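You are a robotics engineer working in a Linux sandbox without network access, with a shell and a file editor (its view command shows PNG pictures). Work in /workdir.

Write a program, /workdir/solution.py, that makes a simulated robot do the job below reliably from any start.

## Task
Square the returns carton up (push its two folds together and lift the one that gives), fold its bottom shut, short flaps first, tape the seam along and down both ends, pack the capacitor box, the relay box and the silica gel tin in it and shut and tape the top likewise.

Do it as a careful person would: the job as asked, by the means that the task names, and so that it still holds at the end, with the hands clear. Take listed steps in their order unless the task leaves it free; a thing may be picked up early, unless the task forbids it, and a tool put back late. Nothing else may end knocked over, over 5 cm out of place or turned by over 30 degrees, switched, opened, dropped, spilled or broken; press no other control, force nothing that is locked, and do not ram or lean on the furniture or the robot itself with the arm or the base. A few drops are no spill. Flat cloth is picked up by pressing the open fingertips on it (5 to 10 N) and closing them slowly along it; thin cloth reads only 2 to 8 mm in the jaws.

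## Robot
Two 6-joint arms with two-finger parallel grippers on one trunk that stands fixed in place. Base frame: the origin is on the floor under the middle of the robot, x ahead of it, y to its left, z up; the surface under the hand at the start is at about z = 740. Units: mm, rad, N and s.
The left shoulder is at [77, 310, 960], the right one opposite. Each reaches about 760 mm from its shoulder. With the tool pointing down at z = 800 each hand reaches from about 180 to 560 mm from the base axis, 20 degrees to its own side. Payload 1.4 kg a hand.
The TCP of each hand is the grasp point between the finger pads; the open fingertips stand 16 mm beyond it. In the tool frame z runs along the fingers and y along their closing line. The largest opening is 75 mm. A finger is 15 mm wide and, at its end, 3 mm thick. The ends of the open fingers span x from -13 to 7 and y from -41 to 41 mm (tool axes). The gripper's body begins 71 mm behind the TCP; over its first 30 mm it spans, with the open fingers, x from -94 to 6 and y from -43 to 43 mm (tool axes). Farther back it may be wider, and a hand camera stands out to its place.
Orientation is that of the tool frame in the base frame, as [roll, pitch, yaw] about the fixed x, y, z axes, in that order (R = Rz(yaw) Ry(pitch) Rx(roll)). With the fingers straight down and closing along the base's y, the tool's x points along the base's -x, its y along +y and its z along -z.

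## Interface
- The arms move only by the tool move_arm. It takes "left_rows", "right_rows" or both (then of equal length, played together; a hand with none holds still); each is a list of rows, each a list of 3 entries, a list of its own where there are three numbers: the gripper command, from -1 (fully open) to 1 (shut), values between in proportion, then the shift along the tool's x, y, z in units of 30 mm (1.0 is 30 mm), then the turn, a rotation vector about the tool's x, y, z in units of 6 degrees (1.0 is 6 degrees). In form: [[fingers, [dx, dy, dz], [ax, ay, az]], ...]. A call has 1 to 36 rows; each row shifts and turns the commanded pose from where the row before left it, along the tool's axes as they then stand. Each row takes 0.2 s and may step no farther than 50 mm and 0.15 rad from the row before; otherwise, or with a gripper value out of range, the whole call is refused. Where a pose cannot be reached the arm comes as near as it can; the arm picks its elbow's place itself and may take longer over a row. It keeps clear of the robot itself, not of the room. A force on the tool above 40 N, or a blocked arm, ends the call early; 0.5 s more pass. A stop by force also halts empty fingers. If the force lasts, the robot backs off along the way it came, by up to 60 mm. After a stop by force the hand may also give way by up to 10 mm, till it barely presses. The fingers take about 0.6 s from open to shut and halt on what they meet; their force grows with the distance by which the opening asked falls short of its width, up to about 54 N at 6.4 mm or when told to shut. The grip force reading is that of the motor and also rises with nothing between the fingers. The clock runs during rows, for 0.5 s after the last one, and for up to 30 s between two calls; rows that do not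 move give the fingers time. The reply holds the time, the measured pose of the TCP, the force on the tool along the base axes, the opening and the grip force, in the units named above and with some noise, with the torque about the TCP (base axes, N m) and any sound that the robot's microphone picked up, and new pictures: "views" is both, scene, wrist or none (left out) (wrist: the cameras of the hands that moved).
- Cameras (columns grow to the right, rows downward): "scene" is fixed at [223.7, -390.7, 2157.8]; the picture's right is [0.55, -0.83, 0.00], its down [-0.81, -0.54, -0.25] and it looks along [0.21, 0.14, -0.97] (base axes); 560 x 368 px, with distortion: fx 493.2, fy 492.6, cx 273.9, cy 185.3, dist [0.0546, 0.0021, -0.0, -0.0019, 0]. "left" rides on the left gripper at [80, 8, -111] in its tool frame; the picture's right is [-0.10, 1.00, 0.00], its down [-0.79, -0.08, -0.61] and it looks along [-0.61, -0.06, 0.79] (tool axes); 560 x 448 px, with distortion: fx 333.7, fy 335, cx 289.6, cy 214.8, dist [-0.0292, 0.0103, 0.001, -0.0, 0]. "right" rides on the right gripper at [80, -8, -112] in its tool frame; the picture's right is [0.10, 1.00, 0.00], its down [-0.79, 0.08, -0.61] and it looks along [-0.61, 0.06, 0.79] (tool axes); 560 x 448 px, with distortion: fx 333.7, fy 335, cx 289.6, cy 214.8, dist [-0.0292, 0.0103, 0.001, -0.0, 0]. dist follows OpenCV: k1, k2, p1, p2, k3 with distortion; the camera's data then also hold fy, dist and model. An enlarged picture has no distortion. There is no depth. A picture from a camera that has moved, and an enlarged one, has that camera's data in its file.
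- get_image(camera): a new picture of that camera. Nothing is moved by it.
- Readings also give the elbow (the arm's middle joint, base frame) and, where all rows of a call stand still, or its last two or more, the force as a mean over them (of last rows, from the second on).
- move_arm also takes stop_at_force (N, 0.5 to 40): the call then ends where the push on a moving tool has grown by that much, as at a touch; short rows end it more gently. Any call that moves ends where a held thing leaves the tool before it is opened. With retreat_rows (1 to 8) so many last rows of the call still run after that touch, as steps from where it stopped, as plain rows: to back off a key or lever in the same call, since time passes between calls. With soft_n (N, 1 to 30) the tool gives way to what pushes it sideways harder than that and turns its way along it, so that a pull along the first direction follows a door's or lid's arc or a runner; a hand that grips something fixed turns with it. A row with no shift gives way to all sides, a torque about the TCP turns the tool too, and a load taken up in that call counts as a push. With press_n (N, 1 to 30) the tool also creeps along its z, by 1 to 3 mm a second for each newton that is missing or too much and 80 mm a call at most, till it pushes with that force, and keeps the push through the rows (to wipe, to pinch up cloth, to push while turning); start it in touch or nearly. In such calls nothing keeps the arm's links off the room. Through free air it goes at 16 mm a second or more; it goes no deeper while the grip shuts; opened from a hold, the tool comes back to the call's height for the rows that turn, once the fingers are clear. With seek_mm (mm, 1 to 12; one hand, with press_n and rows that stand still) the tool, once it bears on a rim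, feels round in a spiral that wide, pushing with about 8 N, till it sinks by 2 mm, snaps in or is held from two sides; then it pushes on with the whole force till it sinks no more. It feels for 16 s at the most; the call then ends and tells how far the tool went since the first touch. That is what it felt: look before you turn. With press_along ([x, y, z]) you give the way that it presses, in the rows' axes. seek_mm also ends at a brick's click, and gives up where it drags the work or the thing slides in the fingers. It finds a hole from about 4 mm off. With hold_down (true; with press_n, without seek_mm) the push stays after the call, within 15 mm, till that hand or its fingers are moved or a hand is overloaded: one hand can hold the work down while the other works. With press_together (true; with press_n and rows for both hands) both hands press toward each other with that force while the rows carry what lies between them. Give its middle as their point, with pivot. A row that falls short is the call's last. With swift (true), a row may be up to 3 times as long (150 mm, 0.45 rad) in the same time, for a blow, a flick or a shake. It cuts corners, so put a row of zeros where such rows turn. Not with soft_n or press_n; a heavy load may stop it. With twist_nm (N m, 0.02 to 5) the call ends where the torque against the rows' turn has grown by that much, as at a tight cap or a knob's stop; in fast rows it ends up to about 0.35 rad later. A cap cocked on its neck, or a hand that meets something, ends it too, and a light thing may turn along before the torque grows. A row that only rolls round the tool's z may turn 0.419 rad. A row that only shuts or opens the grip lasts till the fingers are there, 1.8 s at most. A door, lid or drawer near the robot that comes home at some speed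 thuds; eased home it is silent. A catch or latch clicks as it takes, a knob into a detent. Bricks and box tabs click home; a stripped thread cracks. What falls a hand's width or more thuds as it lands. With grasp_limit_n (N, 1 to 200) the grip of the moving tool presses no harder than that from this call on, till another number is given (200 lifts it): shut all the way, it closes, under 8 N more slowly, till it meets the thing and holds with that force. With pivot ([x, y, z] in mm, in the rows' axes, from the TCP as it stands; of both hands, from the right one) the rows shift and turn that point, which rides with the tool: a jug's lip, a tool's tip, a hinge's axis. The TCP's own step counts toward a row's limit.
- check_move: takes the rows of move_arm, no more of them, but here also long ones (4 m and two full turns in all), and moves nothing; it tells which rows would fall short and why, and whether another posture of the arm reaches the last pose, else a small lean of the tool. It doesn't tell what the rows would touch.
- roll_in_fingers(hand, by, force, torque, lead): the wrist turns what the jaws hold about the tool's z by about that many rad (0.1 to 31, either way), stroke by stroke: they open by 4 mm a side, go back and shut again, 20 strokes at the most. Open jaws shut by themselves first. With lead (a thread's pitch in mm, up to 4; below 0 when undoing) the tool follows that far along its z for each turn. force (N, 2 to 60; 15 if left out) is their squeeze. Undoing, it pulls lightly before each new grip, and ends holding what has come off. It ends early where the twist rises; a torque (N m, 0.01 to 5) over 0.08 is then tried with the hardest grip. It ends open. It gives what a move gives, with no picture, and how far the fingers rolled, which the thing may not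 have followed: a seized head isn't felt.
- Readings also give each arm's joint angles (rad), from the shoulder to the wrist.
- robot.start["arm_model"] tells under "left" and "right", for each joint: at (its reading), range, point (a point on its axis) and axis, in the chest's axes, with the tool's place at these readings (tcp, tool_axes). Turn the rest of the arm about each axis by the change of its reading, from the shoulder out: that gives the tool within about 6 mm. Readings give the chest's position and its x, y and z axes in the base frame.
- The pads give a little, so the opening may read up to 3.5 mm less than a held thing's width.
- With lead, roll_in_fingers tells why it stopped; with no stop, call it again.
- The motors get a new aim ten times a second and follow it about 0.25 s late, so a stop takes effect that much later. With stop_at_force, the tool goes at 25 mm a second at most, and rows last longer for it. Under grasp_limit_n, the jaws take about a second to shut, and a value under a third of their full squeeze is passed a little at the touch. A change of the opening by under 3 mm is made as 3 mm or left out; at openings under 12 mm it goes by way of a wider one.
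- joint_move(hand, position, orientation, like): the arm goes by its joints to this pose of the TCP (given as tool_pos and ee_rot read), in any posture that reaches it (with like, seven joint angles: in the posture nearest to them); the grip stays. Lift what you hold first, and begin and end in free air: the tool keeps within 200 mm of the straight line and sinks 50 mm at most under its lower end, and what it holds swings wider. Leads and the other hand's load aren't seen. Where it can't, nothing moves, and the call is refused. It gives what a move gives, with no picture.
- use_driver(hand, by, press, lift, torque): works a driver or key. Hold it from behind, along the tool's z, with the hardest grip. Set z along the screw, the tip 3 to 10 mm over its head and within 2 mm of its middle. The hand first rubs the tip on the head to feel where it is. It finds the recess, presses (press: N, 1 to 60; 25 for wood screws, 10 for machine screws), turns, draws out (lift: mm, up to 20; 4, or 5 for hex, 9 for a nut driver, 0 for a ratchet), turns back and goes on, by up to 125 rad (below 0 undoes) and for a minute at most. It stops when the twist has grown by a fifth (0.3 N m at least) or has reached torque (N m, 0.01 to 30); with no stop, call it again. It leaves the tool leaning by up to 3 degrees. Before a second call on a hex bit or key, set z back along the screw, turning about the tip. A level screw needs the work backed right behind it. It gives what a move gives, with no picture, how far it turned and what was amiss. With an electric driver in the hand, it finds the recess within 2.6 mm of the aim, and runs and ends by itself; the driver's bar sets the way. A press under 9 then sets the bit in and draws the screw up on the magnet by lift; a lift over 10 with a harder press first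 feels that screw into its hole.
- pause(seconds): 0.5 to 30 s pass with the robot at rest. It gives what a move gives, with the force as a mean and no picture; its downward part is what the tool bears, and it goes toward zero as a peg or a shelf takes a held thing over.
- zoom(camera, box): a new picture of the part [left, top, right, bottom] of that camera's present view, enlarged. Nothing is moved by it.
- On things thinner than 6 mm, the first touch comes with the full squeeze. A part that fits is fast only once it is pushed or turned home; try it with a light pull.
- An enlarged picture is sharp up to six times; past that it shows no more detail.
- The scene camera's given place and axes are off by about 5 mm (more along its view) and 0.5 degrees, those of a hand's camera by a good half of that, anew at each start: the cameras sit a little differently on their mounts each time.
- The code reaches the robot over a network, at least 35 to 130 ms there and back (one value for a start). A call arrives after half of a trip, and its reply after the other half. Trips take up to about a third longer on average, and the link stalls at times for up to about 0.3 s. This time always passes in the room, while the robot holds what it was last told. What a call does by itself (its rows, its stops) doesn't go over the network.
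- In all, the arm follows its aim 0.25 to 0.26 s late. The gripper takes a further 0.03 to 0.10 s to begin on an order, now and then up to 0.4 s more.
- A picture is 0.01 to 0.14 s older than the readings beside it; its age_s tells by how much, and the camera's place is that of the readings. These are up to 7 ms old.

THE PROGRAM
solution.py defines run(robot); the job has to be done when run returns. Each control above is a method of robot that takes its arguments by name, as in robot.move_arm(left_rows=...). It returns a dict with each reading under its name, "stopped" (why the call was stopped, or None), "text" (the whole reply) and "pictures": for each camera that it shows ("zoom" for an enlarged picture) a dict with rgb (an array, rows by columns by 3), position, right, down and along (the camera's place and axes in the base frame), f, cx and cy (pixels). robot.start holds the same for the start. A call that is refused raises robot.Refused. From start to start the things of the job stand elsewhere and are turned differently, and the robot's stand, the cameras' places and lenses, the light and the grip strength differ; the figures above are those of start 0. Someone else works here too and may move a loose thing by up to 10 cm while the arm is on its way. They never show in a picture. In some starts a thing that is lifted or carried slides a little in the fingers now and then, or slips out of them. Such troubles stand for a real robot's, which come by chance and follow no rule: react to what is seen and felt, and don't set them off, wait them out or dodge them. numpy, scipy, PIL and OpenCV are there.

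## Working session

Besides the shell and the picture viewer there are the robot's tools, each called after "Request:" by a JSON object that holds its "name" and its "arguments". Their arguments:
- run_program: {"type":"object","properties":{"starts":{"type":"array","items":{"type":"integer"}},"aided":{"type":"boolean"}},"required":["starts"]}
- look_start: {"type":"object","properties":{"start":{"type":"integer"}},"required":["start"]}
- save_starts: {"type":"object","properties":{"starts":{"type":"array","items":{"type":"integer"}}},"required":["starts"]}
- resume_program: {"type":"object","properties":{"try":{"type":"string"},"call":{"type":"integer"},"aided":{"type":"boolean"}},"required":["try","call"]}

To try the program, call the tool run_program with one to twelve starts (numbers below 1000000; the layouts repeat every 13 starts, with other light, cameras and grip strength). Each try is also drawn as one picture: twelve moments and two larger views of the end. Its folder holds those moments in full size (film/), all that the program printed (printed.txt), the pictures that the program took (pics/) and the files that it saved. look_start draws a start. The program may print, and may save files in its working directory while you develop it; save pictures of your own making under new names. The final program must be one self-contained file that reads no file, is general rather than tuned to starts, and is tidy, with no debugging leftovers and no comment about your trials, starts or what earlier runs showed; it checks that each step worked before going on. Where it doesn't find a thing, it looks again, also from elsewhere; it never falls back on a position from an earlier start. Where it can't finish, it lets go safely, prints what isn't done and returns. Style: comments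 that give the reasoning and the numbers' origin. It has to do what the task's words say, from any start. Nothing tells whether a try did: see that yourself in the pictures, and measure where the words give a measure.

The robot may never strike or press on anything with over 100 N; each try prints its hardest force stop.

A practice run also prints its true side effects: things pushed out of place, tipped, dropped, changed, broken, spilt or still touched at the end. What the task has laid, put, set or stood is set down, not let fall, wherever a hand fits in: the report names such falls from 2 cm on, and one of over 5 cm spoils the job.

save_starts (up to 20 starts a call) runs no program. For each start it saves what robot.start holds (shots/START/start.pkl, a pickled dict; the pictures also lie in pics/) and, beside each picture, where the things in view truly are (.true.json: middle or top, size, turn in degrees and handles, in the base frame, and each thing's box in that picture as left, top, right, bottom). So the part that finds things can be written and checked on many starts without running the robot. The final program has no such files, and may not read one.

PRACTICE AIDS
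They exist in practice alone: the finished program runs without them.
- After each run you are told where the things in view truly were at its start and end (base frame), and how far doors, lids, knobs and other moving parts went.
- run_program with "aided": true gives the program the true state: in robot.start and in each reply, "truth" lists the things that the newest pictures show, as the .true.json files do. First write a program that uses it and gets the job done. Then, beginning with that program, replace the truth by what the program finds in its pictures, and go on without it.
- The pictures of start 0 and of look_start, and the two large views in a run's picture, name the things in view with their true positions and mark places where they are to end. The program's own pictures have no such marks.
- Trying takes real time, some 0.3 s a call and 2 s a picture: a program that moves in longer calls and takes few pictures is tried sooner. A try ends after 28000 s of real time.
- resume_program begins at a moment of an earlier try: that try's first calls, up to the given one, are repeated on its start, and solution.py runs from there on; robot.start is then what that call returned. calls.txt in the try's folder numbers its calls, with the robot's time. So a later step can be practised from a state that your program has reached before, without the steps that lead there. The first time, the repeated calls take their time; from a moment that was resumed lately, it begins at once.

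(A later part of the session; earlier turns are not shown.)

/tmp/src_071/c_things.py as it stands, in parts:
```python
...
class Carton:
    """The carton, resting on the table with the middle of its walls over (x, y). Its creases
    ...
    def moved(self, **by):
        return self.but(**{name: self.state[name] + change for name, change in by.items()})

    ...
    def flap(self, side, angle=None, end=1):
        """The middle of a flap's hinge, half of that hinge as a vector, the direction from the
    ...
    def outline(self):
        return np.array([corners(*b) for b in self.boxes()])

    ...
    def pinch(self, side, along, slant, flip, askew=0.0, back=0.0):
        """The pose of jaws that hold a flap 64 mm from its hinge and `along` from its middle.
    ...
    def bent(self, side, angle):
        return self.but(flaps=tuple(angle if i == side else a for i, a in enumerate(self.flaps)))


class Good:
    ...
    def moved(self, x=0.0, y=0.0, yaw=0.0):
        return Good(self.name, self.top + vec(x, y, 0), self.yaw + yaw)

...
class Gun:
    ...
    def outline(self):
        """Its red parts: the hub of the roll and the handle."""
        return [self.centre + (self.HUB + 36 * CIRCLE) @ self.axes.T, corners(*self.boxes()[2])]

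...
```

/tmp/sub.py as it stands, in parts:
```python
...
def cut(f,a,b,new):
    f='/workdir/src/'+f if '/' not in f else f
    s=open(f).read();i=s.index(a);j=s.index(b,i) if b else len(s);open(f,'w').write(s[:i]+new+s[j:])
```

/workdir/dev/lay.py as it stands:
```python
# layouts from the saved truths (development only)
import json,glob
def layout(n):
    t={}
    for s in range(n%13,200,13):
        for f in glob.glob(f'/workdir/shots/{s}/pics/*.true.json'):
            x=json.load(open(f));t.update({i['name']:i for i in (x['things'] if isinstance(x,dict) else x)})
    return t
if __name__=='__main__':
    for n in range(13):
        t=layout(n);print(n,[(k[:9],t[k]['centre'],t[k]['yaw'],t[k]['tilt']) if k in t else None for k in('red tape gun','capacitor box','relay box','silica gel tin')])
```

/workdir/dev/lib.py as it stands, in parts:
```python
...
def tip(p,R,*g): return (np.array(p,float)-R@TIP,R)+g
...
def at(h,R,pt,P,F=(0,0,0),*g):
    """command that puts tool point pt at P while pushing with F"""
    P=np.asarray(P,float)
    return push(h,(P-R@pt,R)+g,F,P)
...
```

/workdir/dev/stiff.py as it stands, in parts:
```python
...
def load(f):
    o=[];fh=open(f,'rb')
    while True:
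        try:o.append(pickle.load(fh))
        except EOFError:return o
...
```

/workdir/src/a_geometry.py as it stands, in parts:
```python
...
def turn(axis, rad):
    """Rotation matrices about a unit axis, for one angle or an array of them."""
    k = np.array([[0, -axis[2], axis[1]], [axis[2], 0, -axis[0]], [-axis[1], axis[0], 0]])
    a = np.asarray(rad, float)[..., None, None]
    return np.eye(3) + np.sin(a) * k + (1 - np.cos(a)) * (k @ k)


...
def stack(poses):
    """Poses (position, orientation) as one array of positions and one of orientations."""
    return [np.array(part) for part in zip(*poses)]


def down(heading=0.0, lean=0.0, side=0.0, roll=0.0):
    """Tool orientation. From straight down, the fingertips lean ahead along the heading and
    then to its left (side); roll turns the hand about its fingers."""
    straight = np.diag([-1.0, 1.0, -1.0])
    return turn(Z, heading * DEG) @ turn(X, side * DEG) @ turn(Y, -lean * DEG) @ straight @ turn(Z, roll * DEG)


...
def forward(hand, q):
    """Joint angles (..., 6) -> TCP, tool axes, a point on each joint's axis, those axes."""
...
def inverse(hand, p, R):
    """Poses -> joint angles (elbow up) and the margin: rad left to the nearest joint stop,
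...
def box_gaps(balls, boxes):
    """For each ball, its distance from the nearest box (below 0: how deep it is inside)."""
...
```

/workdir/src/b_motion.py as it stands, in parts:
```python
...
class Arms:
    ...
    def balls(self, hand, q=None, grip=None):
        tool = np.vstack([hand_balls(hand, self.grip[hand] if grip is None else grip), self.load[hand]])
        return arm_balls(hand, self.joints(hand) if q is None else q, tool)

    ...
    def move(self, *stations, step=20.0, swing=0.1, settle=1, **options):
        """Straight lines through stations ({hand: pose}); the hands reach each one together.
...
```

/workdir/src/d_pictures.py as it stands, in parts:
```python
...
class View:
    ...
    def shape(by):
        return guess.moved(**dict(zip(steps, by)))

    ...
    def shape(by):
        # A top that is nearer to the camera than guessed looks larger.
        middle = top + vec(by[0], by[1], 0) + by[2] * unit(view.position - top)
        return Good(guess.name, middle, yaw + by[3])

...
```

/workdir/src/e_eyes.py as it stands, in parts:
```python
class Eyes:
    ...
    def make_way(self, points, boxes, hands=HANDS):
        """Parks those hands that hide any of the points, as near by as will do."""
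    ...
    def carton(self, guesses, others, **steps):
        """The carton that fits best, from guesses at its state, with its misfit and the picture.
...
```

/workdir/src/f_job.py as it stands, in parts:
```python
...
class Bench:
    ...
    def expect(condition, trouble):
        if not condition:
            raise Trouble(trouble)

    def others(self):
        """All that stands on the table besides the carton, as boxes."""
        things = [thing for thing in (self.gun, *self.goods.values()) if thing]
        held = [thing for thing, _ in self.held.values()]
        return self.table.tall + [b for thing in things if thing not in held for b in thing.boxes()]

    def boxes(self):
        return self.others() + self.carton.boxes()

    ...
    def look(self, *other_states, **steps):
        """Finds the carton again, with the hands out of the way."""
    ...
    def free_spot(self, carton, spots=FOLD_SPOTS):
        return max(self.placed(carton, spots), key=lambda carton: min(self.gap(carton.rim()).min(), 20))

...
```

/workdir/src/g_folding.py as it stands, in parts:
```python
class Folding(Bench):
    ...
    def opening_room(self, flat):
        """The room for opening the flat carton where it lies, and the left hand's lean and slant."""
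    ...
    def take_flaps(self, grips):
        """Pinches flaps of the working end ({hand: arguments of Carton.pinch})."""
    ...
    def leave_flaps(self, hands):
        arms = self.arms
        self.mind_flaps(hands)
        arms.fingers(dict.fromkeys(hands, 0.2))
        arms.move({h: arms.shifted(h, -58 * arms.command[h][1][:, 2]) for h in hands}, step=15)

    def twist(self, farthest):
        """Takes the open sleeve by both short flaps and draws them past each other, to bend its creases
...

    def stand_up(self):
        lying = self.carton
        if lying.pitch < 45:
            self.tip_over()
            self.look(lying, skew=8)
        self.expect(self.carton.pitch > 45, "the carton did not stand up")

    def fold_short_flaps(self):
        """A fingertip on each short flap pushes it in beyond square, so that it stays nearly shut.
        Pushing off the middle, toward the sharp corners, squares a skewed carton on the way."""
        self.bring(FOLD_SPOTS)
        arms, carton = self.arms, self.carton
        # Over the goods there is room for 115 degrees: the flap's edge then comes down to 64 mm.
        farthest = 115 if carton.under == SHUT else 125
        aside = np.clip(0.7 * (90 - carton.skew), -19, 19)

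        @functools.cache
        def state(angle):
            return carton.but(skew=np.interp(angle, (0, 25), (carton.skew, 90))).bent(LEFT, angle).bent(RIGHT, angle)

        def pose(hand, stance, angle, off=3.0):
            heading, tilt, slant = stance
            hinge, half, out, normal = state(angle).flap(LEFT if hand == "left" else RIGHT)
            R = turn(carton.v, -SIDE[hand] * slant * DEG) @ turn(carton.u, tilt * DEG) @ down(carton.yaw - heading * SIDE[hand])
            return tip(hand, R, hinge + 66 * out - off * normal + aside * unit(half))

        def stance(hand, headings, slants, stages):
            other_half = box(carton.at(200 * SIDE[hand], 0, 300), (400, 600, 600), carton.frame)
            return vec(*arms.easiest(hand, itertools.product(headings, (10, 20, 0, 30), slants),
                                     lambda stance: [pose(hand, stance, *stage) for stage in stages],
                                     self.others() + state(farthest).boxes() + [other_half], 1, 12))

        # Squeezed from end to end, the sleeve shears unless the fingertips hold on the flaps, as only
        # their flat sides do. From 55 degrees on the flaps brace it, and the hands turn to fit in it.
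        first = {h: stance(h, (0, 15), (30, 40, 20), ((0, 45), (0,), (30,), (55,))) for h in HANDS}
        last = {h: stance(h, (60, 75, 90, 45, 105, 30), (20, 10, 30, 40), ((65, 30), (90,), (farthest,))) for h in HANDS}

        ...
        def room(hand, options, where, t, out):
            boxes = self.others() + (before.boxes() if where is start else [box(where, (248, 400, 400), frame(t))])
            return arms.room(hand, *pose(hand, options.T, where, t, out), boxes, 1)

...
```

```bash
cd /workdir; cp -r src /tmp/src_079; python3 - <<'E'
import sys; sys.path.insert(0,'dev')
from sub import *
cut('g_folding.py','    def stand_up(self):','    def fold_short_flaps','''    def stand_up(self):
        """Lifts the near end by its upper flap. The far lower edge slides in until the carton's
        weight is over it; from there on the carton turns about that edge."""
        arms, lying = self.arms, self.carton
        if lying.pitch > 45:
            return
        upright = self.free_spot(lying.but(pitch=90, skew=max(lying.skew, 70)))
        edge = lying.but(pitch=45).outline()[..., 2].argmin()
        start, end = (c.outline().reshape(-1, 3)[edge] for c in (lying, upright))
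        way = []
        for pitch in (0, 12, 24, 36, 48, 58, 68, 78, 87):
            t = min(pitch / 58, 1)
            c = lying.moved(pitch=pitch, yaw=t * (upright.yaw - lying.yaw), skew=t * (upright.skew - lying.skew))
            x, y, _ = start + t * (end - start) - c.outline().reshape(-1, 3)[edge]
            # The flap bends a little on the way, which spares the wrist a third of the turn.
            way.append(c.moved(x=x, y=y).bent(FAR, np.interp(pitch, (0, 12, 75, 87), (-15, -5, 7, 19))))

        stages = [(c, 0) for c in way[::2]] + [(way[0], 52), (way[-1], 52)]
        grips = list(itertools.product(range(-60, 61, 30), range(-60, 61, 15), (1, -1)))
        rooms = np.array([np.min([arms.room(hand, *stack(c.pinch(FAR, *grip, back=back) for grip in grips),
                                            self.others() + c.boxes(FAR), 0) for c, back in stages], 0) for hand in HANDS])
        # Held in the middle and straight on, the carton is least inclined to twist.
        hand, grip = np.unravel_index(np.argmax(np.minimum(rooms, 22) - np.abs(grips) @ vec(0.1, 0.12, 0)), rooms.shape)
        print("   grip", HANDS[hand], grips[grip], rooms[hand, grip], upright.middle)
        hand, grip = HANDS[hand], grips[grip]
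        self.eyes.make_way(np.array([c.outline() for c in way]), self.boxes(), [OTHER[hand]])
        self.take_flaps({hand: (FAR, *grip, -15)})
        # Carried a little high, the lower edge slides without catching on the mat.
        poses = [c.pinch(FAR, *grip) for c in (*way[1:], way[-1])]
        arms.move(*[{hand: (p + up * Z, R)} for (p, R), up in zip(poses, (3, 8, 12, 12, 12, 12, 10, 6, 0))], step=15)
        self.carton = upright
        self.leave_flaps([hand])
        self.look(lying, skew=8)
        self.expect(self.carton.pitch > 45, "the carton did not stand up")

''')
E
cat dev/sub.py; sed -n '/^== 0/,/^== 2/p' runs/079_start53/out.txt | head -70 | cut -c1-220
```

```text
def sub(f,a,b):
    f='/workdir/src/'+f if '/' not in f else f
    s=open(f).read();assert s.count(a)==1,(f,a,s.count(a));open(f,'w').write(s.replace(a,b))
def cut(f,a,b,new):
    f='/workdir/src/'+f if '/' not in f else f
    s=open(f).read();i=s.index(a);j=s.index(b,i) if b else len(s);open(f,'w').write(s[:i]+new+s[j:])
== 0 find the things call=0 t=0 real=0 cpu=0
   fit v001_fit C(387,-215,y-25,p0,s2) 0.016
   rim v002_rim rel([357 183 782],y77) 0.95
   rim v003_rim cap([477 142 788],y34) 0.95
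   rim v004_rim sil([315  86 793],y2) 0.84
  lineup [array([14.2, 22.3,  0. ]), array([-1.1, 14.9,  0. ])]
   fit v007_fit G(378,-548,y-10) 0.017
== 1 open the carton call=15 t=23 real=41 cpu=2
  shove C(500,-220,y-8,p0,s2) -> C(500,-220,y-8,p0,s2) [(array([-160., -100.,   10.]), array([ 0.4,  0. , -0.9])), (array([160., 100.,  10.]), array([ 0. ,  0.4, -0.9]))]
   fit v008_fit C(395,-196,y-25,p0,s2) 0.016
  land:94 STOP t=33 | l [369 -10 748] e=[0 0 0] F=[0 1 2]
   land left 748
  land:94 STOP t=36 | r [ 416 -383  748] e=[0 0 0] F=[ 0  0 -1]
   land right 748
  slide:185 t=38 | l [370  -9 746] e=[-4 -7  7] F=[-2  0  5] | r [ 415 -384  747] e=[10  1  5] F=[0 0 4]
  slide:190 t=39 | l [370  -9 746] e=[-4 -7  7] F=[-3  0  5] | r [ 415 -384  747] e=[10  1  5] F=[1 0 4]
  slide:190 t=40 | l [373 -14 747] e=[-9 -7 10] F=[-3  1  8] | r [ 438 -383  745] e=[6 4 6] F=[-6  0 15]
  slide:190 t=42 | l [386 -20 745] e=[-7 -7  8] F=[-1  0  7] | r [ 465 -387  746] e=[4 3 4] F=[-5  1  8]
  slide:190 t=43 | l [397 -26 745] e=[-6 -7  7] F=[-3  1  6] | r [ 494 -389  747] e=[3 3 5] F=[-6  1  8]
  slide:190 t=44 | l [406 -34 744] e=[-5 -8  8] F=[-4  2  7] | r [ 521 -390  747] e=[2 4 6] F=[-4  1  7]
  slide:190 t=46 | l [415 -41 743] e=[-4 -8  8] F=[-2  1  7] | r [ 548 -389  746] e=[2 5 6] F=[-6  2  9]
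  slide:190 t=47 | l [425 -48 743] e=[-2 -7  8] F=[ 0 -1  7] | r [ 574 -390  747] e=[1 5 6] F=[-5  1  7]
  slide:190 t=48 | l [424 -49 742] e=[-2 -8  8] F=[-2  1  6] | r [ 574 -390  747] e=[0 5 7] F=[-6  0 10]
  slide:199 t=49 | l [424 -49 742] e=[-2 -8  8] F=[0 0 8] | r [ 574 -389  747] e=[0 6 6] F=[-5  1  7]
  slide:203 t=51 | l [423 -49 769] e=[ 0  1 -1] F=[-2  0 -2] | r [ 573 -387  774] e=[-1  2 -1] F=[0 1 0]
   fit v009_fit C(502,-224,y-7,p0,s2) 0.015
  look t=57 C(502,-224,y-7,p0,s2)
   T  [ 496 -146  742] y-8 t0 mid=[ 496. -146.]
   fit v010_fit C(501,-222,y-7,p0,s2) 0.014
  land:94 STOP t=66 | l [532  -1 727] e=[0 0 0] F=[0 0 0]
   land left 727
  land:94 STOP t=69 | r [ 473 -453  741] e=[0 0 0] F=[ 2 -1  1]
   land right 741
  lift_fold:79 t=73 | l [528  -2 727] e=[12 17 -7] F=[ 0 12  4] | r [ 483 -417  742] e=[ -1 -36   3] F=[ -2 -13   0]
   T  [ 500 -126  742] y-7 t0 mid=[ 490. -210.]
   | stopped in row 23 (left hand): the force on the tool passed its limit at 40 N (the readings are from after the stop); the commanded pose is now the measured one
  lift_fold:84 STOP t=78 | l [529  -2 727] e=[0 0 0] F=[-4  2  2] | r [ 491 -419  767] e=[0 0 0] F=[0 0 0]
   T  [ 500 -130  742] y-7 t0 mid=[ 490. -214.]
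  lift_fold:96 t=80 | l [531  17 767] e=[-3 -2 -1] F=[ 1  0 -1] | r [ 474 -428  778] e=[-2  9 -4] F=[ 0  0 -1]
   T  [ 486 -108  765] y-13 t7 mid=[ 467. -191.] LW=5
   | heard: thud
   fit v011_fit C(476,-44,y-16,p0,s-16) 0.015
  look t=85 C(476,-44,y-16,p0,s-16)
   T  [486  28 782] y-17 t9 mid=[461. -53.]
   fit v012_fit C(487,-47,y-21,p0,s2) 0.055
Trying to open the carton: the carton's fold did not give.
  back_off:29 t=88 | l [ 399  297 1034] e=[-1 -1 -1] F=[1 0 0]
  back_off:30 t=89 | l [ 399  297 1034] e=[-1 -1 -1] F=[2 1 0]
  back_off:29 t=90 | r [ 326 -300  984] e=[1 0 0] F=[-1  0  0]
  back_off:30 t=91 | r [ 326 -300  984] e=[1 0 0] F=[-1  0  0]
   fit v013_fit C(479,-51,y-18,p0,s2) 0.070
  look t=92 C(479,-51,y-18,p0,s2)
   T  [486  28 782] y-17 t9 mid=[461. -53.]
   fit v014_fit G(379,-549,y-10) 0.076
  shove C(500,-220,y-8,p0,s2) -> C(500,-220,y-8,p0,s2) [(array([ -80., -100.,   10.]), array([ 0. ,  0.4, -0.9])), (array([ 80., 100.,  10.]), array([ 0. ,  0.4, -0.9]))]
   fit v015_fit C(478,-69,y-18,p0,s2) 0.093
   fit v016_fit C(476,-67,y-17,p0,s2) 0.071
  look t=106 C(476,-67,y-17,p0,s2)
   T  [483  16 781] y-16 t9 mid=[460. -66.]
  shove C(500,-220,y-8,p0,s2) -> C(500,-220,y-8,p0,s2) [(array([-160., -100.,   10.]), array([ 0. ,  0.4, -0.9])), (array([160., 100.,  10.]), array([ 0. ,  0.4, -0.9]))]
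   fit v017_fit C(485,-72,y-17,p0,s2) 0.080
  land:94 STOP t=113 | l [441  97 782] e=[0 0 0] F=[-1  0  3]
   land left 782
  land:94 STOP t=116 | r [ 525 -249  753] e=[0 0 0] F=[0 0 1]
   land right 753
  slide:185 t=118 | l [440  95 780] e=[ 22 -18   6] F=[-1  0  5] | r [ 525 -247  751] e=[ 8 -3  7] F=[0 0 7]
  slide:190 t=119 | l [440  95 780] e=[ 22 -18   6] F=[-1 -1  5] | r [ 525 -247  751] e=[ 8 -3  7] F=[0 0 6]
  slide:190 t=121 | l [437  72 779] e=[ 20 -15   7] F=[1 1 3] | r [ 533 -267  750] e=[8 0 7] F=[-2  2  7]
  slide:190 t=122 | l [432  40 774] e=[ 14 -17   5] F=[0 0 1] | r [ 539 -293  746] e=[6 1 4] F=[0 0 3]
  slide:190 t=123 | l [433  12 770] e=[ 12 -19   5] F=[-2  3  2] | r [ 551 -317  745] e=[7 2 6] F=[-2  3  7]
```

```bash
cd /workdir; sed -n '/^== 0/,/^== 2/p' runs/079_start54/out.txt | head -110 | cut -c1-200
```

```text
== 0 find the things call=0 t=0 real=0 cpu=0
   fit v001_fit C(468,-234,y-12,p0,s2) 0.019
   rim v002_rim rel([547 163 782],y112) 0.96
   rim v003_rim cap([419  76 788],y92) 0.94
   rim v004_rim sil([407 208 793],y-0) 0.65
  lineup [array([ -2.5, -12.7,  -0. ]), array([4.4, 9.1, 0. ])]
   fit v007_fit G(512,-606,y23) 0.079
== 1 open the carton call=15 t=24 real=42 cpu=3
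  shove C(398,-240,y12,p0,s2) -> C(398,-240,y12,p0,s2) [(array([-160., -100.,   10.]), array([ 0. ,  0.4, -0.9])), (array([160., 100.,  10.]), array([ 0.,  0., -1.]))]
   fit v008_fit C(468,-237,y-12,p0,s2) 0.019
  land:94 STOP t=35 | l [403 -59 756] e=[0 0 0] F=[ 0 -1  2]
   land left 756
  land:94 STOP t=38 | r [ 534 -412  755] e=[0 0 0] F=[-2  1 -1]
   land right 755
  slide:185 t=40 | l [401 -60 754] e=[ 8 -1  8] F=[ 0 -1  8] | r [ 534 -411  753] e=[ 2 -3  6] F=[-3  0  6]
  slide:190 t=41 | l [401 -60 755] e=[ 8 -1  8] F=[-1 -1  7] | r [ 534 -411  753] e=[ 2 -3  6] F=[-2  1  5]
  slide:190 t=43 | l [379 -69 756] e=[14 -3  9] F=[ 2 -1  6] | r [ 538 -407  752] e=[ 6 -4  6] F=[ 2 -1  8]
  slide:190 t=44 | l [347 -78 754] e=[13 -4  8] F=[4 0 5] | r [ 539 -400  753] e=[10 -5  6] F=[3 0 8]
  slide:190 t=46 | l [321 -84 753] e=[15 -3  7] F=[2 2 6] | r [ 537 -393  753] e=[13 -5  6] F=[4 0 7]
  slide:190 t=48 | l [291 -92 752] e=[13 -1  7] F=[3 0 5] | r [ 532 -383  753] e=[13 -5  6] F=[3 0 8]
  slide:190 t=49 | l [ 265 -100  752] e=[12  3  8] F=[2 4 7] | r [ 529 -374  753] e=[12 -4  5] F=[4 0 7]
  slide:190 t=50 | l [ 264 -101  752] e=[13  4  8] F=[2 4 6] | r [ 529 -374  753] e=[12 -4  6] F=[0 0 5]
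  slide:199 t=51 | l [ 264 -101  752] e=[13  5  9] F=[3 2 7] | r [ 529 -374  753] e=[11 -3  7] F=[-1  0  8]
  slide:203 t=53 | l [ 264 -101  779] e=[ 0  0 -1] F=[ 0 -3  0] | r [ 528 -374  780] e=[-1  0 -1] F=[2 0 0]
   fit v009_fit C(403,-235,y10,p0,s2) 0.022
  look t=60 C(403,-235,y10,p0,s2)
   T  [ 389 -146  742] y10 t0 mid=[ 404. -230.]
   fit v010_fit C(404,-237,y10,p0,s2) 0.019
  land:94 STOP t=65 | l [364 -11 761] e=[0 0 0] F=[-4  4  5]
   land left 761
  land:94 STOP t=68 | r [ 443 -466  743] e=[0 0 0] F=[1 0 2]
   land right 743
  lift_fold:79 t=73 | l [354 -23 764] e=[-1 10 -6] F=[-2  3  1] | r [ 441 -417  742] e=[  6 -25   3] F=[-1 -7  4]
   T  [ 386 -129  742] y11 t0 mid=[ 402. -212.]
  lift_fold:84 t=79 | l [355 -28 763] e=[ 12  40 -21] F=[-6 26 20] | r [ 459 -406  765] e=[ 34 -72   3] F=[  4 -21   3]
   T  [ 393 -128  742] y13 t0 mid=[ 412. -210.] LW=10
  lift_fold:85 t=83 | l [356 -23 761] e=[-2  7 -2] F=[-4  7  9] | r [ 439 -380  847] e=[ 10 -21   4] F=[ 3 -7  2]
   T  [ 388 -130  742] y10 t0 mid=[ 399. -195.] LW=39
   | stopped in row 17 (left hand): the force on the tool passed its limit at 46 N (the readings are from after the stop); the commanded pose is now the measured one
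  lift_fold:90 STOP t=87 | l [355 -21 762] e=[0 0 0] F=[-5  7  8] | r [ 423 -275  914] e=[0 0 0] F=[-1 -2 -1]
   T  [ 388 -130  744] y10 t1 mid=[ 390. -141.] LW=82
   | stopped in row 6 (left hand): the force on the tool passed its limit at 51 N (the readings are from after the stop); the commanded pose is now the measured one
  lift_fold:92 STOP t=112 | l [355 -20 762] e=[0 0 0] F=[-4  7  9] | r [ 417 -240  910] e=[0 0 0] F=[ 0 -1  0]
   T  [ 389 -130  743] y11 t1 mid=[ 387. -122.] LW=96
  lift_fold:93 t=114 | l [351  -1 783] e=[-1  0 -4] F=[ 1 -1 -1] | r [ 428 -307  919] e=[-2  1 -1] F=[1 0 1]
   T  [ 382 -115  742] y10 t0 mid=[ 395. -187.] LW=31
   fit v011_fit C(393,-192,y10,p0,s33) 0.014
  look t=117 C(393,-192,y10,p0,s33)
   T  [ 382 -115  742] y10 t0 mid=[ 395. -187.] LW=31
   fit v012_fit C(398,-208,y10,p0,s2) 0.078
Trying to open the carton: the carton's fold did not give.
  back_off:29 t=120 | l [350  -1 781] e=[-1  0 -2] F=[0 1 1]
  back_off:30 t=125 | l [351  -1 901] e=[ 0 -1 -2] F=[ 1 -1 -1]
  back_off:29 t=126 | r [ 399 -299 1035] e=[-1  1 -1] F=[0 0 0]
  back_off:30 t=127 | r [ 399 -299 1035] e=[-1  1 -1] F=[-1  1 -1]
   fit v013_fit C(396,-209,y10,p0,s2) 0.078
  look t=131 C(396,-209,y10,p0,s2)
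   T  [ 382 -115  742] y10 t0 mid=[ 395. -187.] LW=31
   fit v014_fit G(523,-622,y23) 0.137
   fit v015_fit C(395,-208,y10,p0,s2) 0.074
  land:94 STOP t=142 | l [357  13 761] e=[0 0 0] F=[-1  2  4]
   land left 761
  land:94 STOP t=145 | r [ 437 -436  743] e=[0 0 0] F=[1 0 3]
   land right 743
  lift_fold:79 t=149 | l [354  10 761] e=[ 4 16 -9] F=[-3 12  8] | r [ 439 -399  745] e=[ 13 -33   6] F=[  2 -18  12]
   T  [383 -95 742] y10 t0 mid=[ 395. -166.] LW=33
  lift_fold:84 t=156 | l [352   5 762] e=[ 17  45 -25] F=[-1 22 10] | r [ 434 -306  768] e=[19 -4  4] F=[ 0 -8 10]
   T  [385 -97 743] y11 t1 mid=[ 394. -141.] LW=58
  lift_fold:85 t=160 | l [350   2 763] e=[-2  0  0] F=[-1  0  0] | r [ 424 -342  841] e=[ 2 -1 -1] F=[ 1 -1 -1]
   T  [ 373 -110  749] y11 t3 mid=[ 381. -149.] LW=62
  lift_fold:96 t=164 | l [355  33 802] e=[0 0 0] F=[ 0 -1 -2] | r [ 435 -422  782] e=[ 1  1 -2] F=[ 1  0 -1]
   T  [ 375 -102  742] y11 t0 mid=[ 390. -181.] LW=20
   fit v016_fit C(388,-184,y11,p0,s21) 0.019
  look t=167 C(388,-184,y11,p0,s21)
   T  [ 375 -102  742] y11 t0 mid=[ 390. -181.] LW=20
   fit v017_fit C(393,-194,y12,p0,s2) 0.057
Trying to open the carton: the carton's fold did not give.
  back_off:29 t=170 | l [354  32 802] e=[-1 -1  0] F=[ 0  0 -1]
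  back_off:30 t=173 | l [353  32 861] e=[-2 -1 -1] F=[0 1 0]
  back_off:29 t=174 | r [ 381 -419 1042] e=[ 1 -1  2] F=[-1  1 -2]
  back_off:30 t=175 | r [ 381 -419 1042] e=[ 1 -1  2] F=[ 0  1 -1]
   fit v018_fit C(392,-195,y11,p0,s2) 0.053
  look t=179 C(392,-195,y11,p0,s2)
   T  [ 375 -102  742] y11 t0 mid=[ 390. -181.] LW=20
   fit v019_fit G(522,-620,y22) 0.076
  shove C(398,-240,y12,p0,s2) -> C(398,-240,y12,p0,s2) [(array([-160., -100.,   10.]), array([ 0.,  0., -1.])), (array([160., 100.,  10.]), array([ 0.,  0., -1.]))]
   fit v020_fit C(397,-179,y11,p0,s2) 0.096
   fit v021_fit C(392,-179,y15,p0,s2) 0.036
  look t=194 C(392,-179,y15,p0,s2)
   T  [369 -87 742] y16 t0 mid=[ 392. -166.] LW=14
  shove C(398,-240,y12,p0,s2) -> C(398,-240,y12,p0,s2) [(array([-160.,    0.,   10.]), array([ 0.,  0., -1.])), (array([160.,   0.,  10.]), array([ 0.,  0., -1.]))]
   fit v022_fit C(392,-177,y15,p0,s2) 0.031
  land:94 STOP t=202 | l [349 -26 755] e=[0 0 0] F=[0 1 1]
   land left 755
  land:94 STOP t=205 | r [ 437 -333  750] e=[0 0 0] F=[1 0 1]
   land right 750
  slide:185 t=207 | l [350 -25 753] e=[-1 -7  4] F=[ 2 -2  7] | r [ 436 -333  750] e=[5 4 4] F=[-1  0  7]
  slide:190 t=208 | l [350 -25 753] e=[-1 -7  4] F=[ 2 -1  7] | r [ 436 -333  750] e=[5 4 4] F=[-1 -1  8]
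  slide:190 t=209 | l [351 -36 753] e=[-4  2  5] F=[-1  3  7] | r [ 432 -347  750] e=[ 2 10  4] F=[-2  3  5]
  slide:190 t=211 | l [355 -57 753] e=[-7  5  5] F=[-1  3  9] | r [ 432 -369  750] e=[ 1 14  6] F=[-1  3  8]
  slide:190 t=212 | l [362 -81 754] e=[-7  5  6] F=[-2  4  7] | r [ 432 -394  750] e=[ 0 14  6] F=[-1  3  8]
  slide:190 t=213 | l [362 -81 754] e=[-8  6  6] F=[-3  4  8] | r [ 432 -394  750] e=[ 0 15  6] F=[-2  4  7]
  slide:199 t=214 | l [363 -82 754] e=[-8  6  6] F=[-1  6  8] | r [ 432 -396  750] e=[-1 15  6] F=[-2  4  5]
  slide:203 t=216 | l [362 -83 780] e=[-1 -1 -2] F=[ 0  0 -1] | r [ 434 -394  778] e=[2 1 0] F=[-1  1  0]
   fit v023_fit C(398,-231,y13,p0,s2) 0.020
  look t=221 C(398,-231,y13,p0,s2)
   T  [ 379 -141  742] y13 t0 mid=[ 398. -224.]
   fit v024_fit C(398,-230,y13,p0,s2) 0.019
  land:94 STOP t=227 | l [349 -12 759] e=[0 0 0] F=[0 1 1]
   land left 759
```

```bash
cd /workdir; ls runs/079_start54 runs/079_start54/film | head -60 | tr '\n' ' '; grep -n "" runs/079_start54/calls.txt | sed -n 30,48p | cut -c1-250; python3 - <<'E'
import sys; sys.path.insert(0,'dev')
from dbg import *
for s in (53,54):
    job=pickle.load(open(f'runs/079_start{s}/ck_1.pkl','rb'))[0]
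    flat={53:Carton(502,-224,-7,0,2),54:Carton(403,-235,10,0,2)}[s]
    job.carton=flat
    r,(lean,side)=job.opening_room(flat);print(s,r,lean,side,job.table.near)
    for sd in (side,-48):
        p,R=tip('left',down(flat.yaw,lean,sd),flat.at(-215,0,1))
        q,sp=inverse('left',p,R);print(q.round(2),sp)
        b=job.arms.balls('left',q,1);g=box_gaps(b,job.others());print(g.min(),g.argmin(),b[0][g.argmin()], np.delete(box_gaps(b,FIXED),FINGERTIP_BALLS).min())
        pts,ax=forward('left',q)[2:];Jm=np.array([np.r_[np.cross(a,(p-o)/1000),a] for o,a in zip(pts,ax)]).T
        print(np.linalg.svd(Jm)[1].round(3), np.abs(np.linalg.inv(Jm.T)[:3]).round(1))
E
```

```text
runs/079_start54: calls.txt ck_1.idx ck_1.pkl ck_2.idx ck_2.pkl film film.png log.pkl out.txt pics printed.txt solution.py v001_fit.jpg v001_fit.pkl v002_rim.jpg v002_rim.pkl v003_rim.jpg v003_rim.pkl v004_rim.jpg v004_rim.pkl v005_tip.jpg v005_tip.pkl v006_tip.jpg v006_tip.pkl v007_fit.jpg v007_fit.pkl v008_fit.jpg v008_fit.pkl v009_fit.jpg v009_fit.pkl v010_fit.jpg v010_fit.pkl v011_fit.jpg v011_fit.pkl v012_fit.jpg v012_fit.pkl v013_fit.jpg v013_fit.pkl v014_fit.jpg v014_fit.pkl v015_fit.jpg v015_fit.pkl v016_fit.jpg v016_fit.pkl v017_fit.jpg v017_fit.pkl v018_fit.jpg v018_fit.pkl v019_fit.jpg v019_fit.pkl v020_fit.jpg v020_fit.pkl v021_fit.jpg v021_fit.pkl v022_fit.jpg v022_fit.pkl v023_fit.jpg v023_fit.pkl v024_fit.jpg 30:30 54.2 s joint_move
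31:31 55.1 s joint_move
32:32 59.5 s move_arm
33:33 59.6 s zoom
34:34 60.1 s check_move
35:35 63.4 s move_arm
36:36 63.5 s zoom
37:37 65.1 s move_arm
38:38 68.5 s move_arm
39:39 72.9 s move_arm
40:40 73.1 s check_move
41:41 78.9 s move_arm
42:42 79.1 s check_move
43:43 83.1 s move_arm
44:44 83.3 s check_move
45:45 87.2 s move_arm
46:46 87.3 s check_move
47:47 110.0 s pause
48:48 111.8 s move_arm
53 16.823758519272694 15 -33 192.0
[-0.4  1.1  1.1  0.4 -0.4 -0.5] 0.21948918719293573
42.90093627852886 35 [418.5  67.8 825.5] 23.83164345328305
[1.9 1.4 1.  0.4 0.3 0.1] [[0.8 4.  8.3 4.6 0.3 0.8]
 [1.8 1.6 3.1 0.8 0.8 1.8]
 [0.  2.1 0.1 2.2 0.  0. ]]
[-0.3  1.1  1.3  0.2 -0.7 -0.6] 0.29628629756816083
20.322585403883565 35 [420.9  87.3 805.9] 15.236529710727496
[2.  1.4 0.9 0.4 0.2 0.1] [[0.7 3.5 7.6 4.6 0.4 0.7]
 [1.9 1.1 2.  0.3 1.  2. ]
 [0.  2.5 0.6 1.9 0.  0. ]]
54 17.915253201846667 35 -33 328.0
[-0.8  0.6  2.3 -0.6  0.2 -1.1] 0.7093360392374524
30.58217879325771 6 [357.3  27.7 804. ] 18.41547000446485
[1.9 1.5 1.  0.2 0.2 0.2] [[2.3 1.2 2.9 1.3 1.6 1.7]
 [2.  1.2 3.4 2.5 1.4 1.5]
 [0.  4.1 0.4 3.7 0.  0. ]]
[-0.8  0.8  2.5 -1.1  0.1 -1.2] 0.4344372864637611
18.608987486820233 9 [368.6  65.6 805.9] 10.915253201846781
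[1.9 1.5 1.  0.2 0.2 0.1] [[2.3 0.5 2.9 2.3 2.  1.3]
 [2.4 0.4 2.9 2.7 2.  1.3]
 [0.  4.8 1.2 3.6 0.  0. ]]
```

View /workdir/runs/079_start54/film.png

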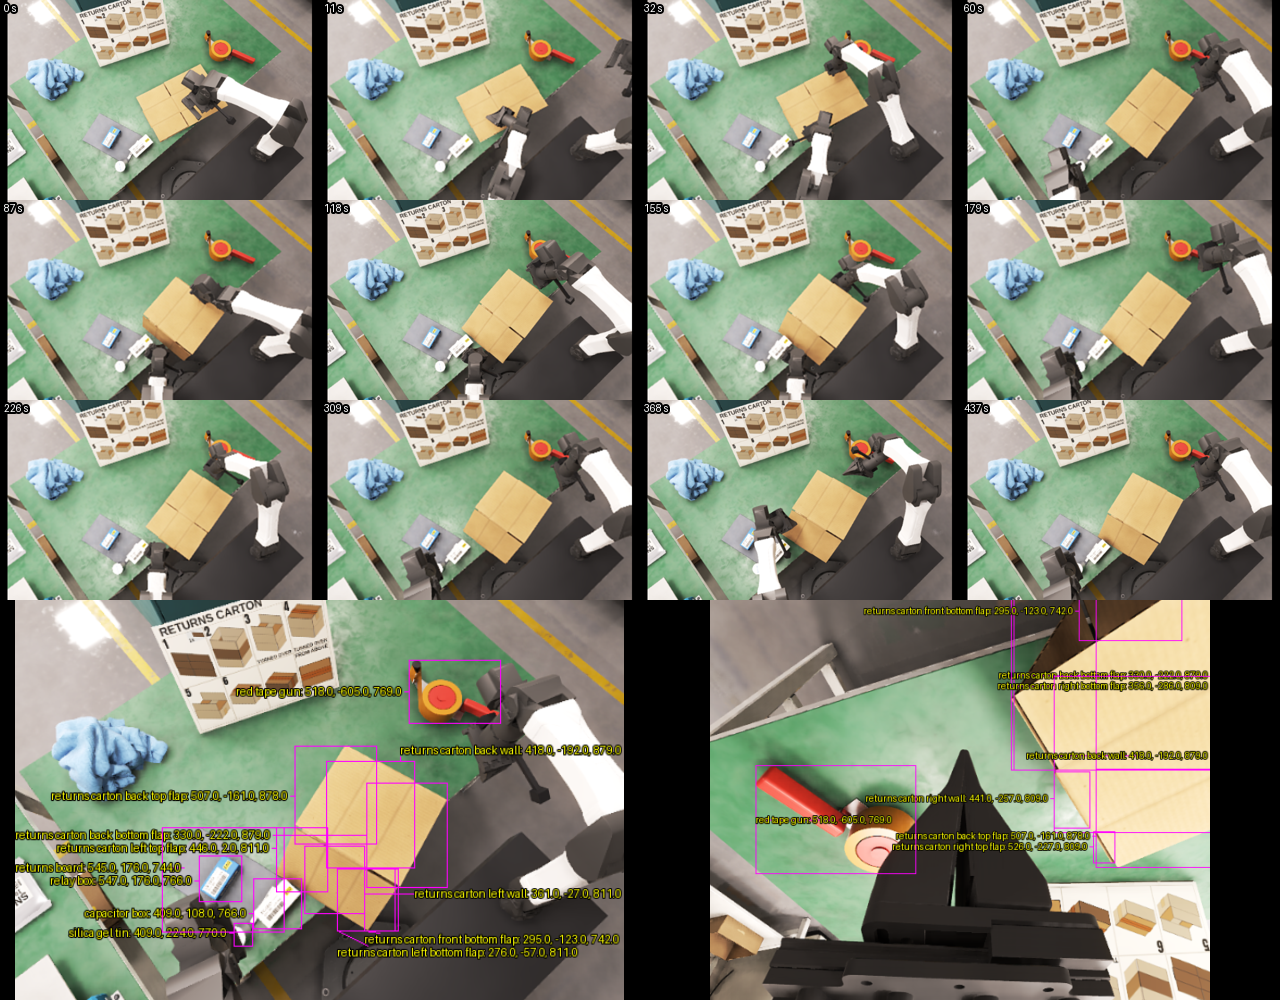

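```bash
cd /workdir; cat dev/dbg.py | head -80; grep -n "heard\|truly\|side eff" -i runs/079_start54/printed.txt | head
```

```text
# development harness: loads the parts of the program and adds logging
import sys,glob,pickle,os
for _f in sorted(glob.glob('/workdir/src/*.py')):
    exec(compile(open(_f).read(),_f,'exec'),globals())
np.set_printoptions(precision=1,suppress=True,linewidth=170)
from lib import project,ray as _ray,onz
_play=Arms.play
WORLD=[]
def _logged(s,paths,settle=1,**k):
    for h,v in paths.items():
        q,m=inverse(h,np.array([a for a,b in v]),np.array([b for a,b in v]))
        if m.min()<.02:print('WARN reach',h,round(m.min(),2),q[m.argmin()]/DEG)
        d=box_gaps(s.balls(h,q),FIXED+WORLD);d[:,[0,1,2,3,10,11,12,13]]=99
        if d.min()<0 and 'stop_at_force' not in k:print('WARN hits',h,round(d.min()),'ball',np.unravel_index(d.argmin(),d.shape)[1],'row',np.unravel_index(d.argmin(),d.shape)[0],'of',len(v))
    n=max(len(v) for v in paths.values())
    B=[s.balls(h,np.array([inverse(h,*paths[h][min(i,len(paths[h])-1)])[0] if h in paths else s.joints(h) for i in range(n)])) for h in HANDS]
    if ball_gap(*B).min()<3:print('WARN arms',round(ball_gap(*B).min()))
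    ok=_play(s,paths,settle,**k)
    ex=[l for l in s.reading['text'].split('\n') if l and not l.startswith(('clock','left_','right_','chest')) and 'allow a turn' not in l and 'as was asked' not in l and not re.fullmatch(r'stops so far: \d+.{0,25}',l)]
    if ex:print('   |',*[e[:170] for e in ex])
    pickle.dump((dict(s.command),dict(s.grip),{k:v for k,v in s.reading.items() if k not in('pictures','truth')}),open('log.pkl','ab'))
    return ok
Arms.play=_logged
def quiet(): sys.stdout=open('out.txt','w',buffering=1)
def resumed(robot,run):
    a=Arms(robot);f=open(glob.glob(f'/workdir/runs/{run:03d}_*' if isinstance(run,int) else f'/workdir/runs/{run}')[0]+'/log.pkl','rb')
    try:
        while True:
            x=pickle.load(f);c,r=x[0],x[-1];g=x[1] if len(x)==3 else {h:1 for h in HANDS}
            if r['clock']<=robot.start['clock']+.3:a.command,a.grip=c,g
    except EOFError:pass
    return a
def one(a,tag,hs=HANDS):
    o=f"{tag} t={a.reading['clock']:.0f}"
    for h in hs:
        o+=f" | {h[0]} {np.round(a.point(h)).astype(int)} e={np.round(a.pose(h)[0]-a.command[h][0]).astype(int)} F={np.round(a.force(h)).astype(int)}"
        if .5<a.width(h)<74:o+=f" w={a.width(h)}"
    print(o)
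def truth(a):
    t=a.robot.check_move(right_rows=[[a.grip['right'],[0,0,0],[0,0,0]]]).get('truth') or []
    return {x['name'].replace('returns carton','').strip() or 'carton':x for x in t}
def state(a,tag='',gun=False):
    t=truth(a);o=[]
    for n,x in sorted(t.items()):
        if 'now' in x:
            if abs(x['now'])>=2 and n!='back wall' and not(n=='right wall' and 'left wall' in t):o.append(''.join(w[0] for w in n.replace('back','k').split()).upper()+f"={x['now']:.0f}")
        elif n=='carton' or gun and 'gun' in n:o.append(f"{n[-3:]}={np.array(x['centre']).astype(int)} y{x['yaw']:.0f} t{x['tilt']}")
        elif 'tape' in n and 'gun' not in n:o.append(str(x))
    print('   S',tag,*o);return t
_n=[0]
def save(a,p,name):
    _n[0]+=1;f=f'v{_n[0]:02d}_{name}';cv2.imwrite(f+'.png',p['rgb'][:,:,::-1]);pickle.dump((p,{k:v for k,v in a.reading.items() if k!='pictures'}),open(f+'.pkl','wb'))
def look(a,pt,size=400,name='s'):
    if not hasattr(a,'sc'):a.sc=a.robot.start['pictures'].get('scene') or a.robot.get_image(camera='scene')['pictures']['scene']
    c=a.sc;u=project(c,pt);w=size*c['f']/((pt-c['position'])@c['along'])/2;hh,ww=c['rgb'].shape[:2];w2=min(w*ww/hh,ww/2);w=min(w,hh/2)
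    x=np.clip(u[0],w2,ww-w2);y=np.clip(u[1],w,hh-w)
    save(a,a.robot.zoom(camera='scene',box=[int(x-w2),int(y-w),int(x+w2),int(y+w)])['pictures']['zoom'],name)
def wrist(a,h,name='w'): save(a,a.robot.get_image(camera=h)['pictures'][h],name)
def sleeve(O,M,th=90,bot=(0,0,0,0),top=(0,0,0,0)):
    import geo
    return [b[:3] for b in geo.carton(O,M,th,bot,top)]
def variant():
    # the n-th try since dev/var was emptied
    if os.getcwd()=='/tmp/mock':return int(os.environ.get('V',0))
    for k in range(99):
        try:os.mkdir(f'/workdir/dev/var/{k}');print('variant',k,os.getcwd());return k
        except FileExistsError:pass
MOCK=os.getcwd().startswith('/tmp/mock')
```

```bash
cd /workdir; ls runs/079_start54/film; python3 - <<'E'
import cv2,glob
f=sorted(glob.glob('runs/079_start54/film/*'))
ims=[cv2.imread(x) for x in f]
print([i.shape for i in ims])
import numpy as np
o=[cv2.resize(ims[k][int(.5*ims[k].shape[0]):,int(.2*ims[k].shape[1]):int(.7*ims[k].shape[1])],None,fx=2.2,fy=2.2,interpolation=cv2.INTER_CUBIC) for k in (3,4,6,8)]
cv2.imwrite('/tmp/a.png',np.vstack([np.hstack(o[:2]),np.hstack(o[2:])]))
E
python3 dev/lay.py 2>/dev/null | head -20
```

```text
00_0s.png
01_11s.png
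02_32s.png
03_60s.png
04_87s.png
05_118s.png
06_155s.png
07_179s.png
08_226s.png
09_309s.png
10_368s.png
11_437s.png
[(400, 640, 3), (400, 640, 3), (400, 640, 3), (400, 640, 3), (400, 640, 3), (400, 640, 3), (400, 640, 3), (400, 640, 3), (400, 640, 3), (400, 640, 3), (400, 640, 3), (400, 640, 3)]
0 [None, ('capacitor', [608.0, 157.0, 769.0], 88.0, 0), ('relay box', [476.0, 171.0, 766.0], -70.0, 0), ('silica ge', [333.0, 102.0, 767.0], -41.0, 10)]
1 [None, ('capacitor', [470.0, 149.0, 769.0], 34.0, 0), ('relay box', [350.0, 190.0, 766.0], -103.0, 0), ('silica ge', [309.0, 97.0, 768.0], 163.0, 11)]
2 [None, ('capacitor', [422.0, 82.0, 767.0], -87.0, 8), ('relay box', [549.0, 168.0, 766.0], -68.0, 0), ('silica ge', [411.0, 208.0, 770.0], -26.0, 18)]
3 [None, ('capacitor', [585.0, 170.0, 769.0], 16.0, 0), ('relay box', [505.0, 101.0, 766.0], -76.0, 0), ('silica ge', [374.0, 95.0, 771.0], 38.0, 0)]
4 [None, ('capacitor', [499.0, -38.0, 769.0], -115.0, 0), ('relay box', [448.0, 64.0, 766.0], -110.0, 0), ('silica ge', [293.0, 137.0, 763.0], 147.0, 0)]
5 [None, ('capacitor', [630.0, 83.0, 769.0], -83.0, 0), ('relay box', [538.0, 147.0, 766.0], -92.0, 0), ('silica ge', [425.0, 216.0, 771.0], 142.0, 0)]
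6 [None, ('capacitor', [599.0, 328.0, 769.0], -21.0, 0), ('relay box', [494.0, 263.0, 766.0], -79.0, 0), ('silica ge', [611.0, 190.0, 769.0], -178.0, 14)]
7 [None, ('capacitor', [507.0, 168.0, 769.0], -67.0, 0), ('relay box', [387.0, 141.0, 766.0], -81.0, 0), ('silica ge', [274.0, 119.0, 771.0], 143.0, 0)]
8 [None, ('capacitor', [573.0, 7.0, 769.0], 3.0, 0), ('relay box', [480.0, 104.0, 766.0], -108.0, 0), ('silica ge', [401.0, 76.0, 771.0], 65.0, 0)]
9 [('red tape ', [504.0, -667.0, 769.0], 16.0, 0), ('capacitor', [602.0, 11.0, 768.0], -33.0, 6), ('relay box', [466.0, 74.0, 766.0], -95.0, 0), ('silica ge', [348.0, 63.0, 771.0], 110.0, 0)]
10 [None, ('capacitor', [579.0, 131.0, 769.0], 138.0, 7), ('relay box', [448.0, 200.0, 766.0], -92.0, 0), ('silica ge', [369.0, 128.0, 771.0], -112.0, 0)]
11 [None, ('capacitor', [646.0, 77.0, 769.0], -45.0, 0), ('relay box', [532.0, 140.0, 766.0], -90.0, 0), ('silica ge', [417.0, 123.0, 771.0], 75.0, 0)]
12 [None, ('capacitor', [714.0, 235.0, 765.0], -141.0, 4), ('relay box', [562.0, 145.0, 766.0], -66.0, 0), ('silica ge', [528.0, 26.0, 768.0], 131.0, 13)]
```

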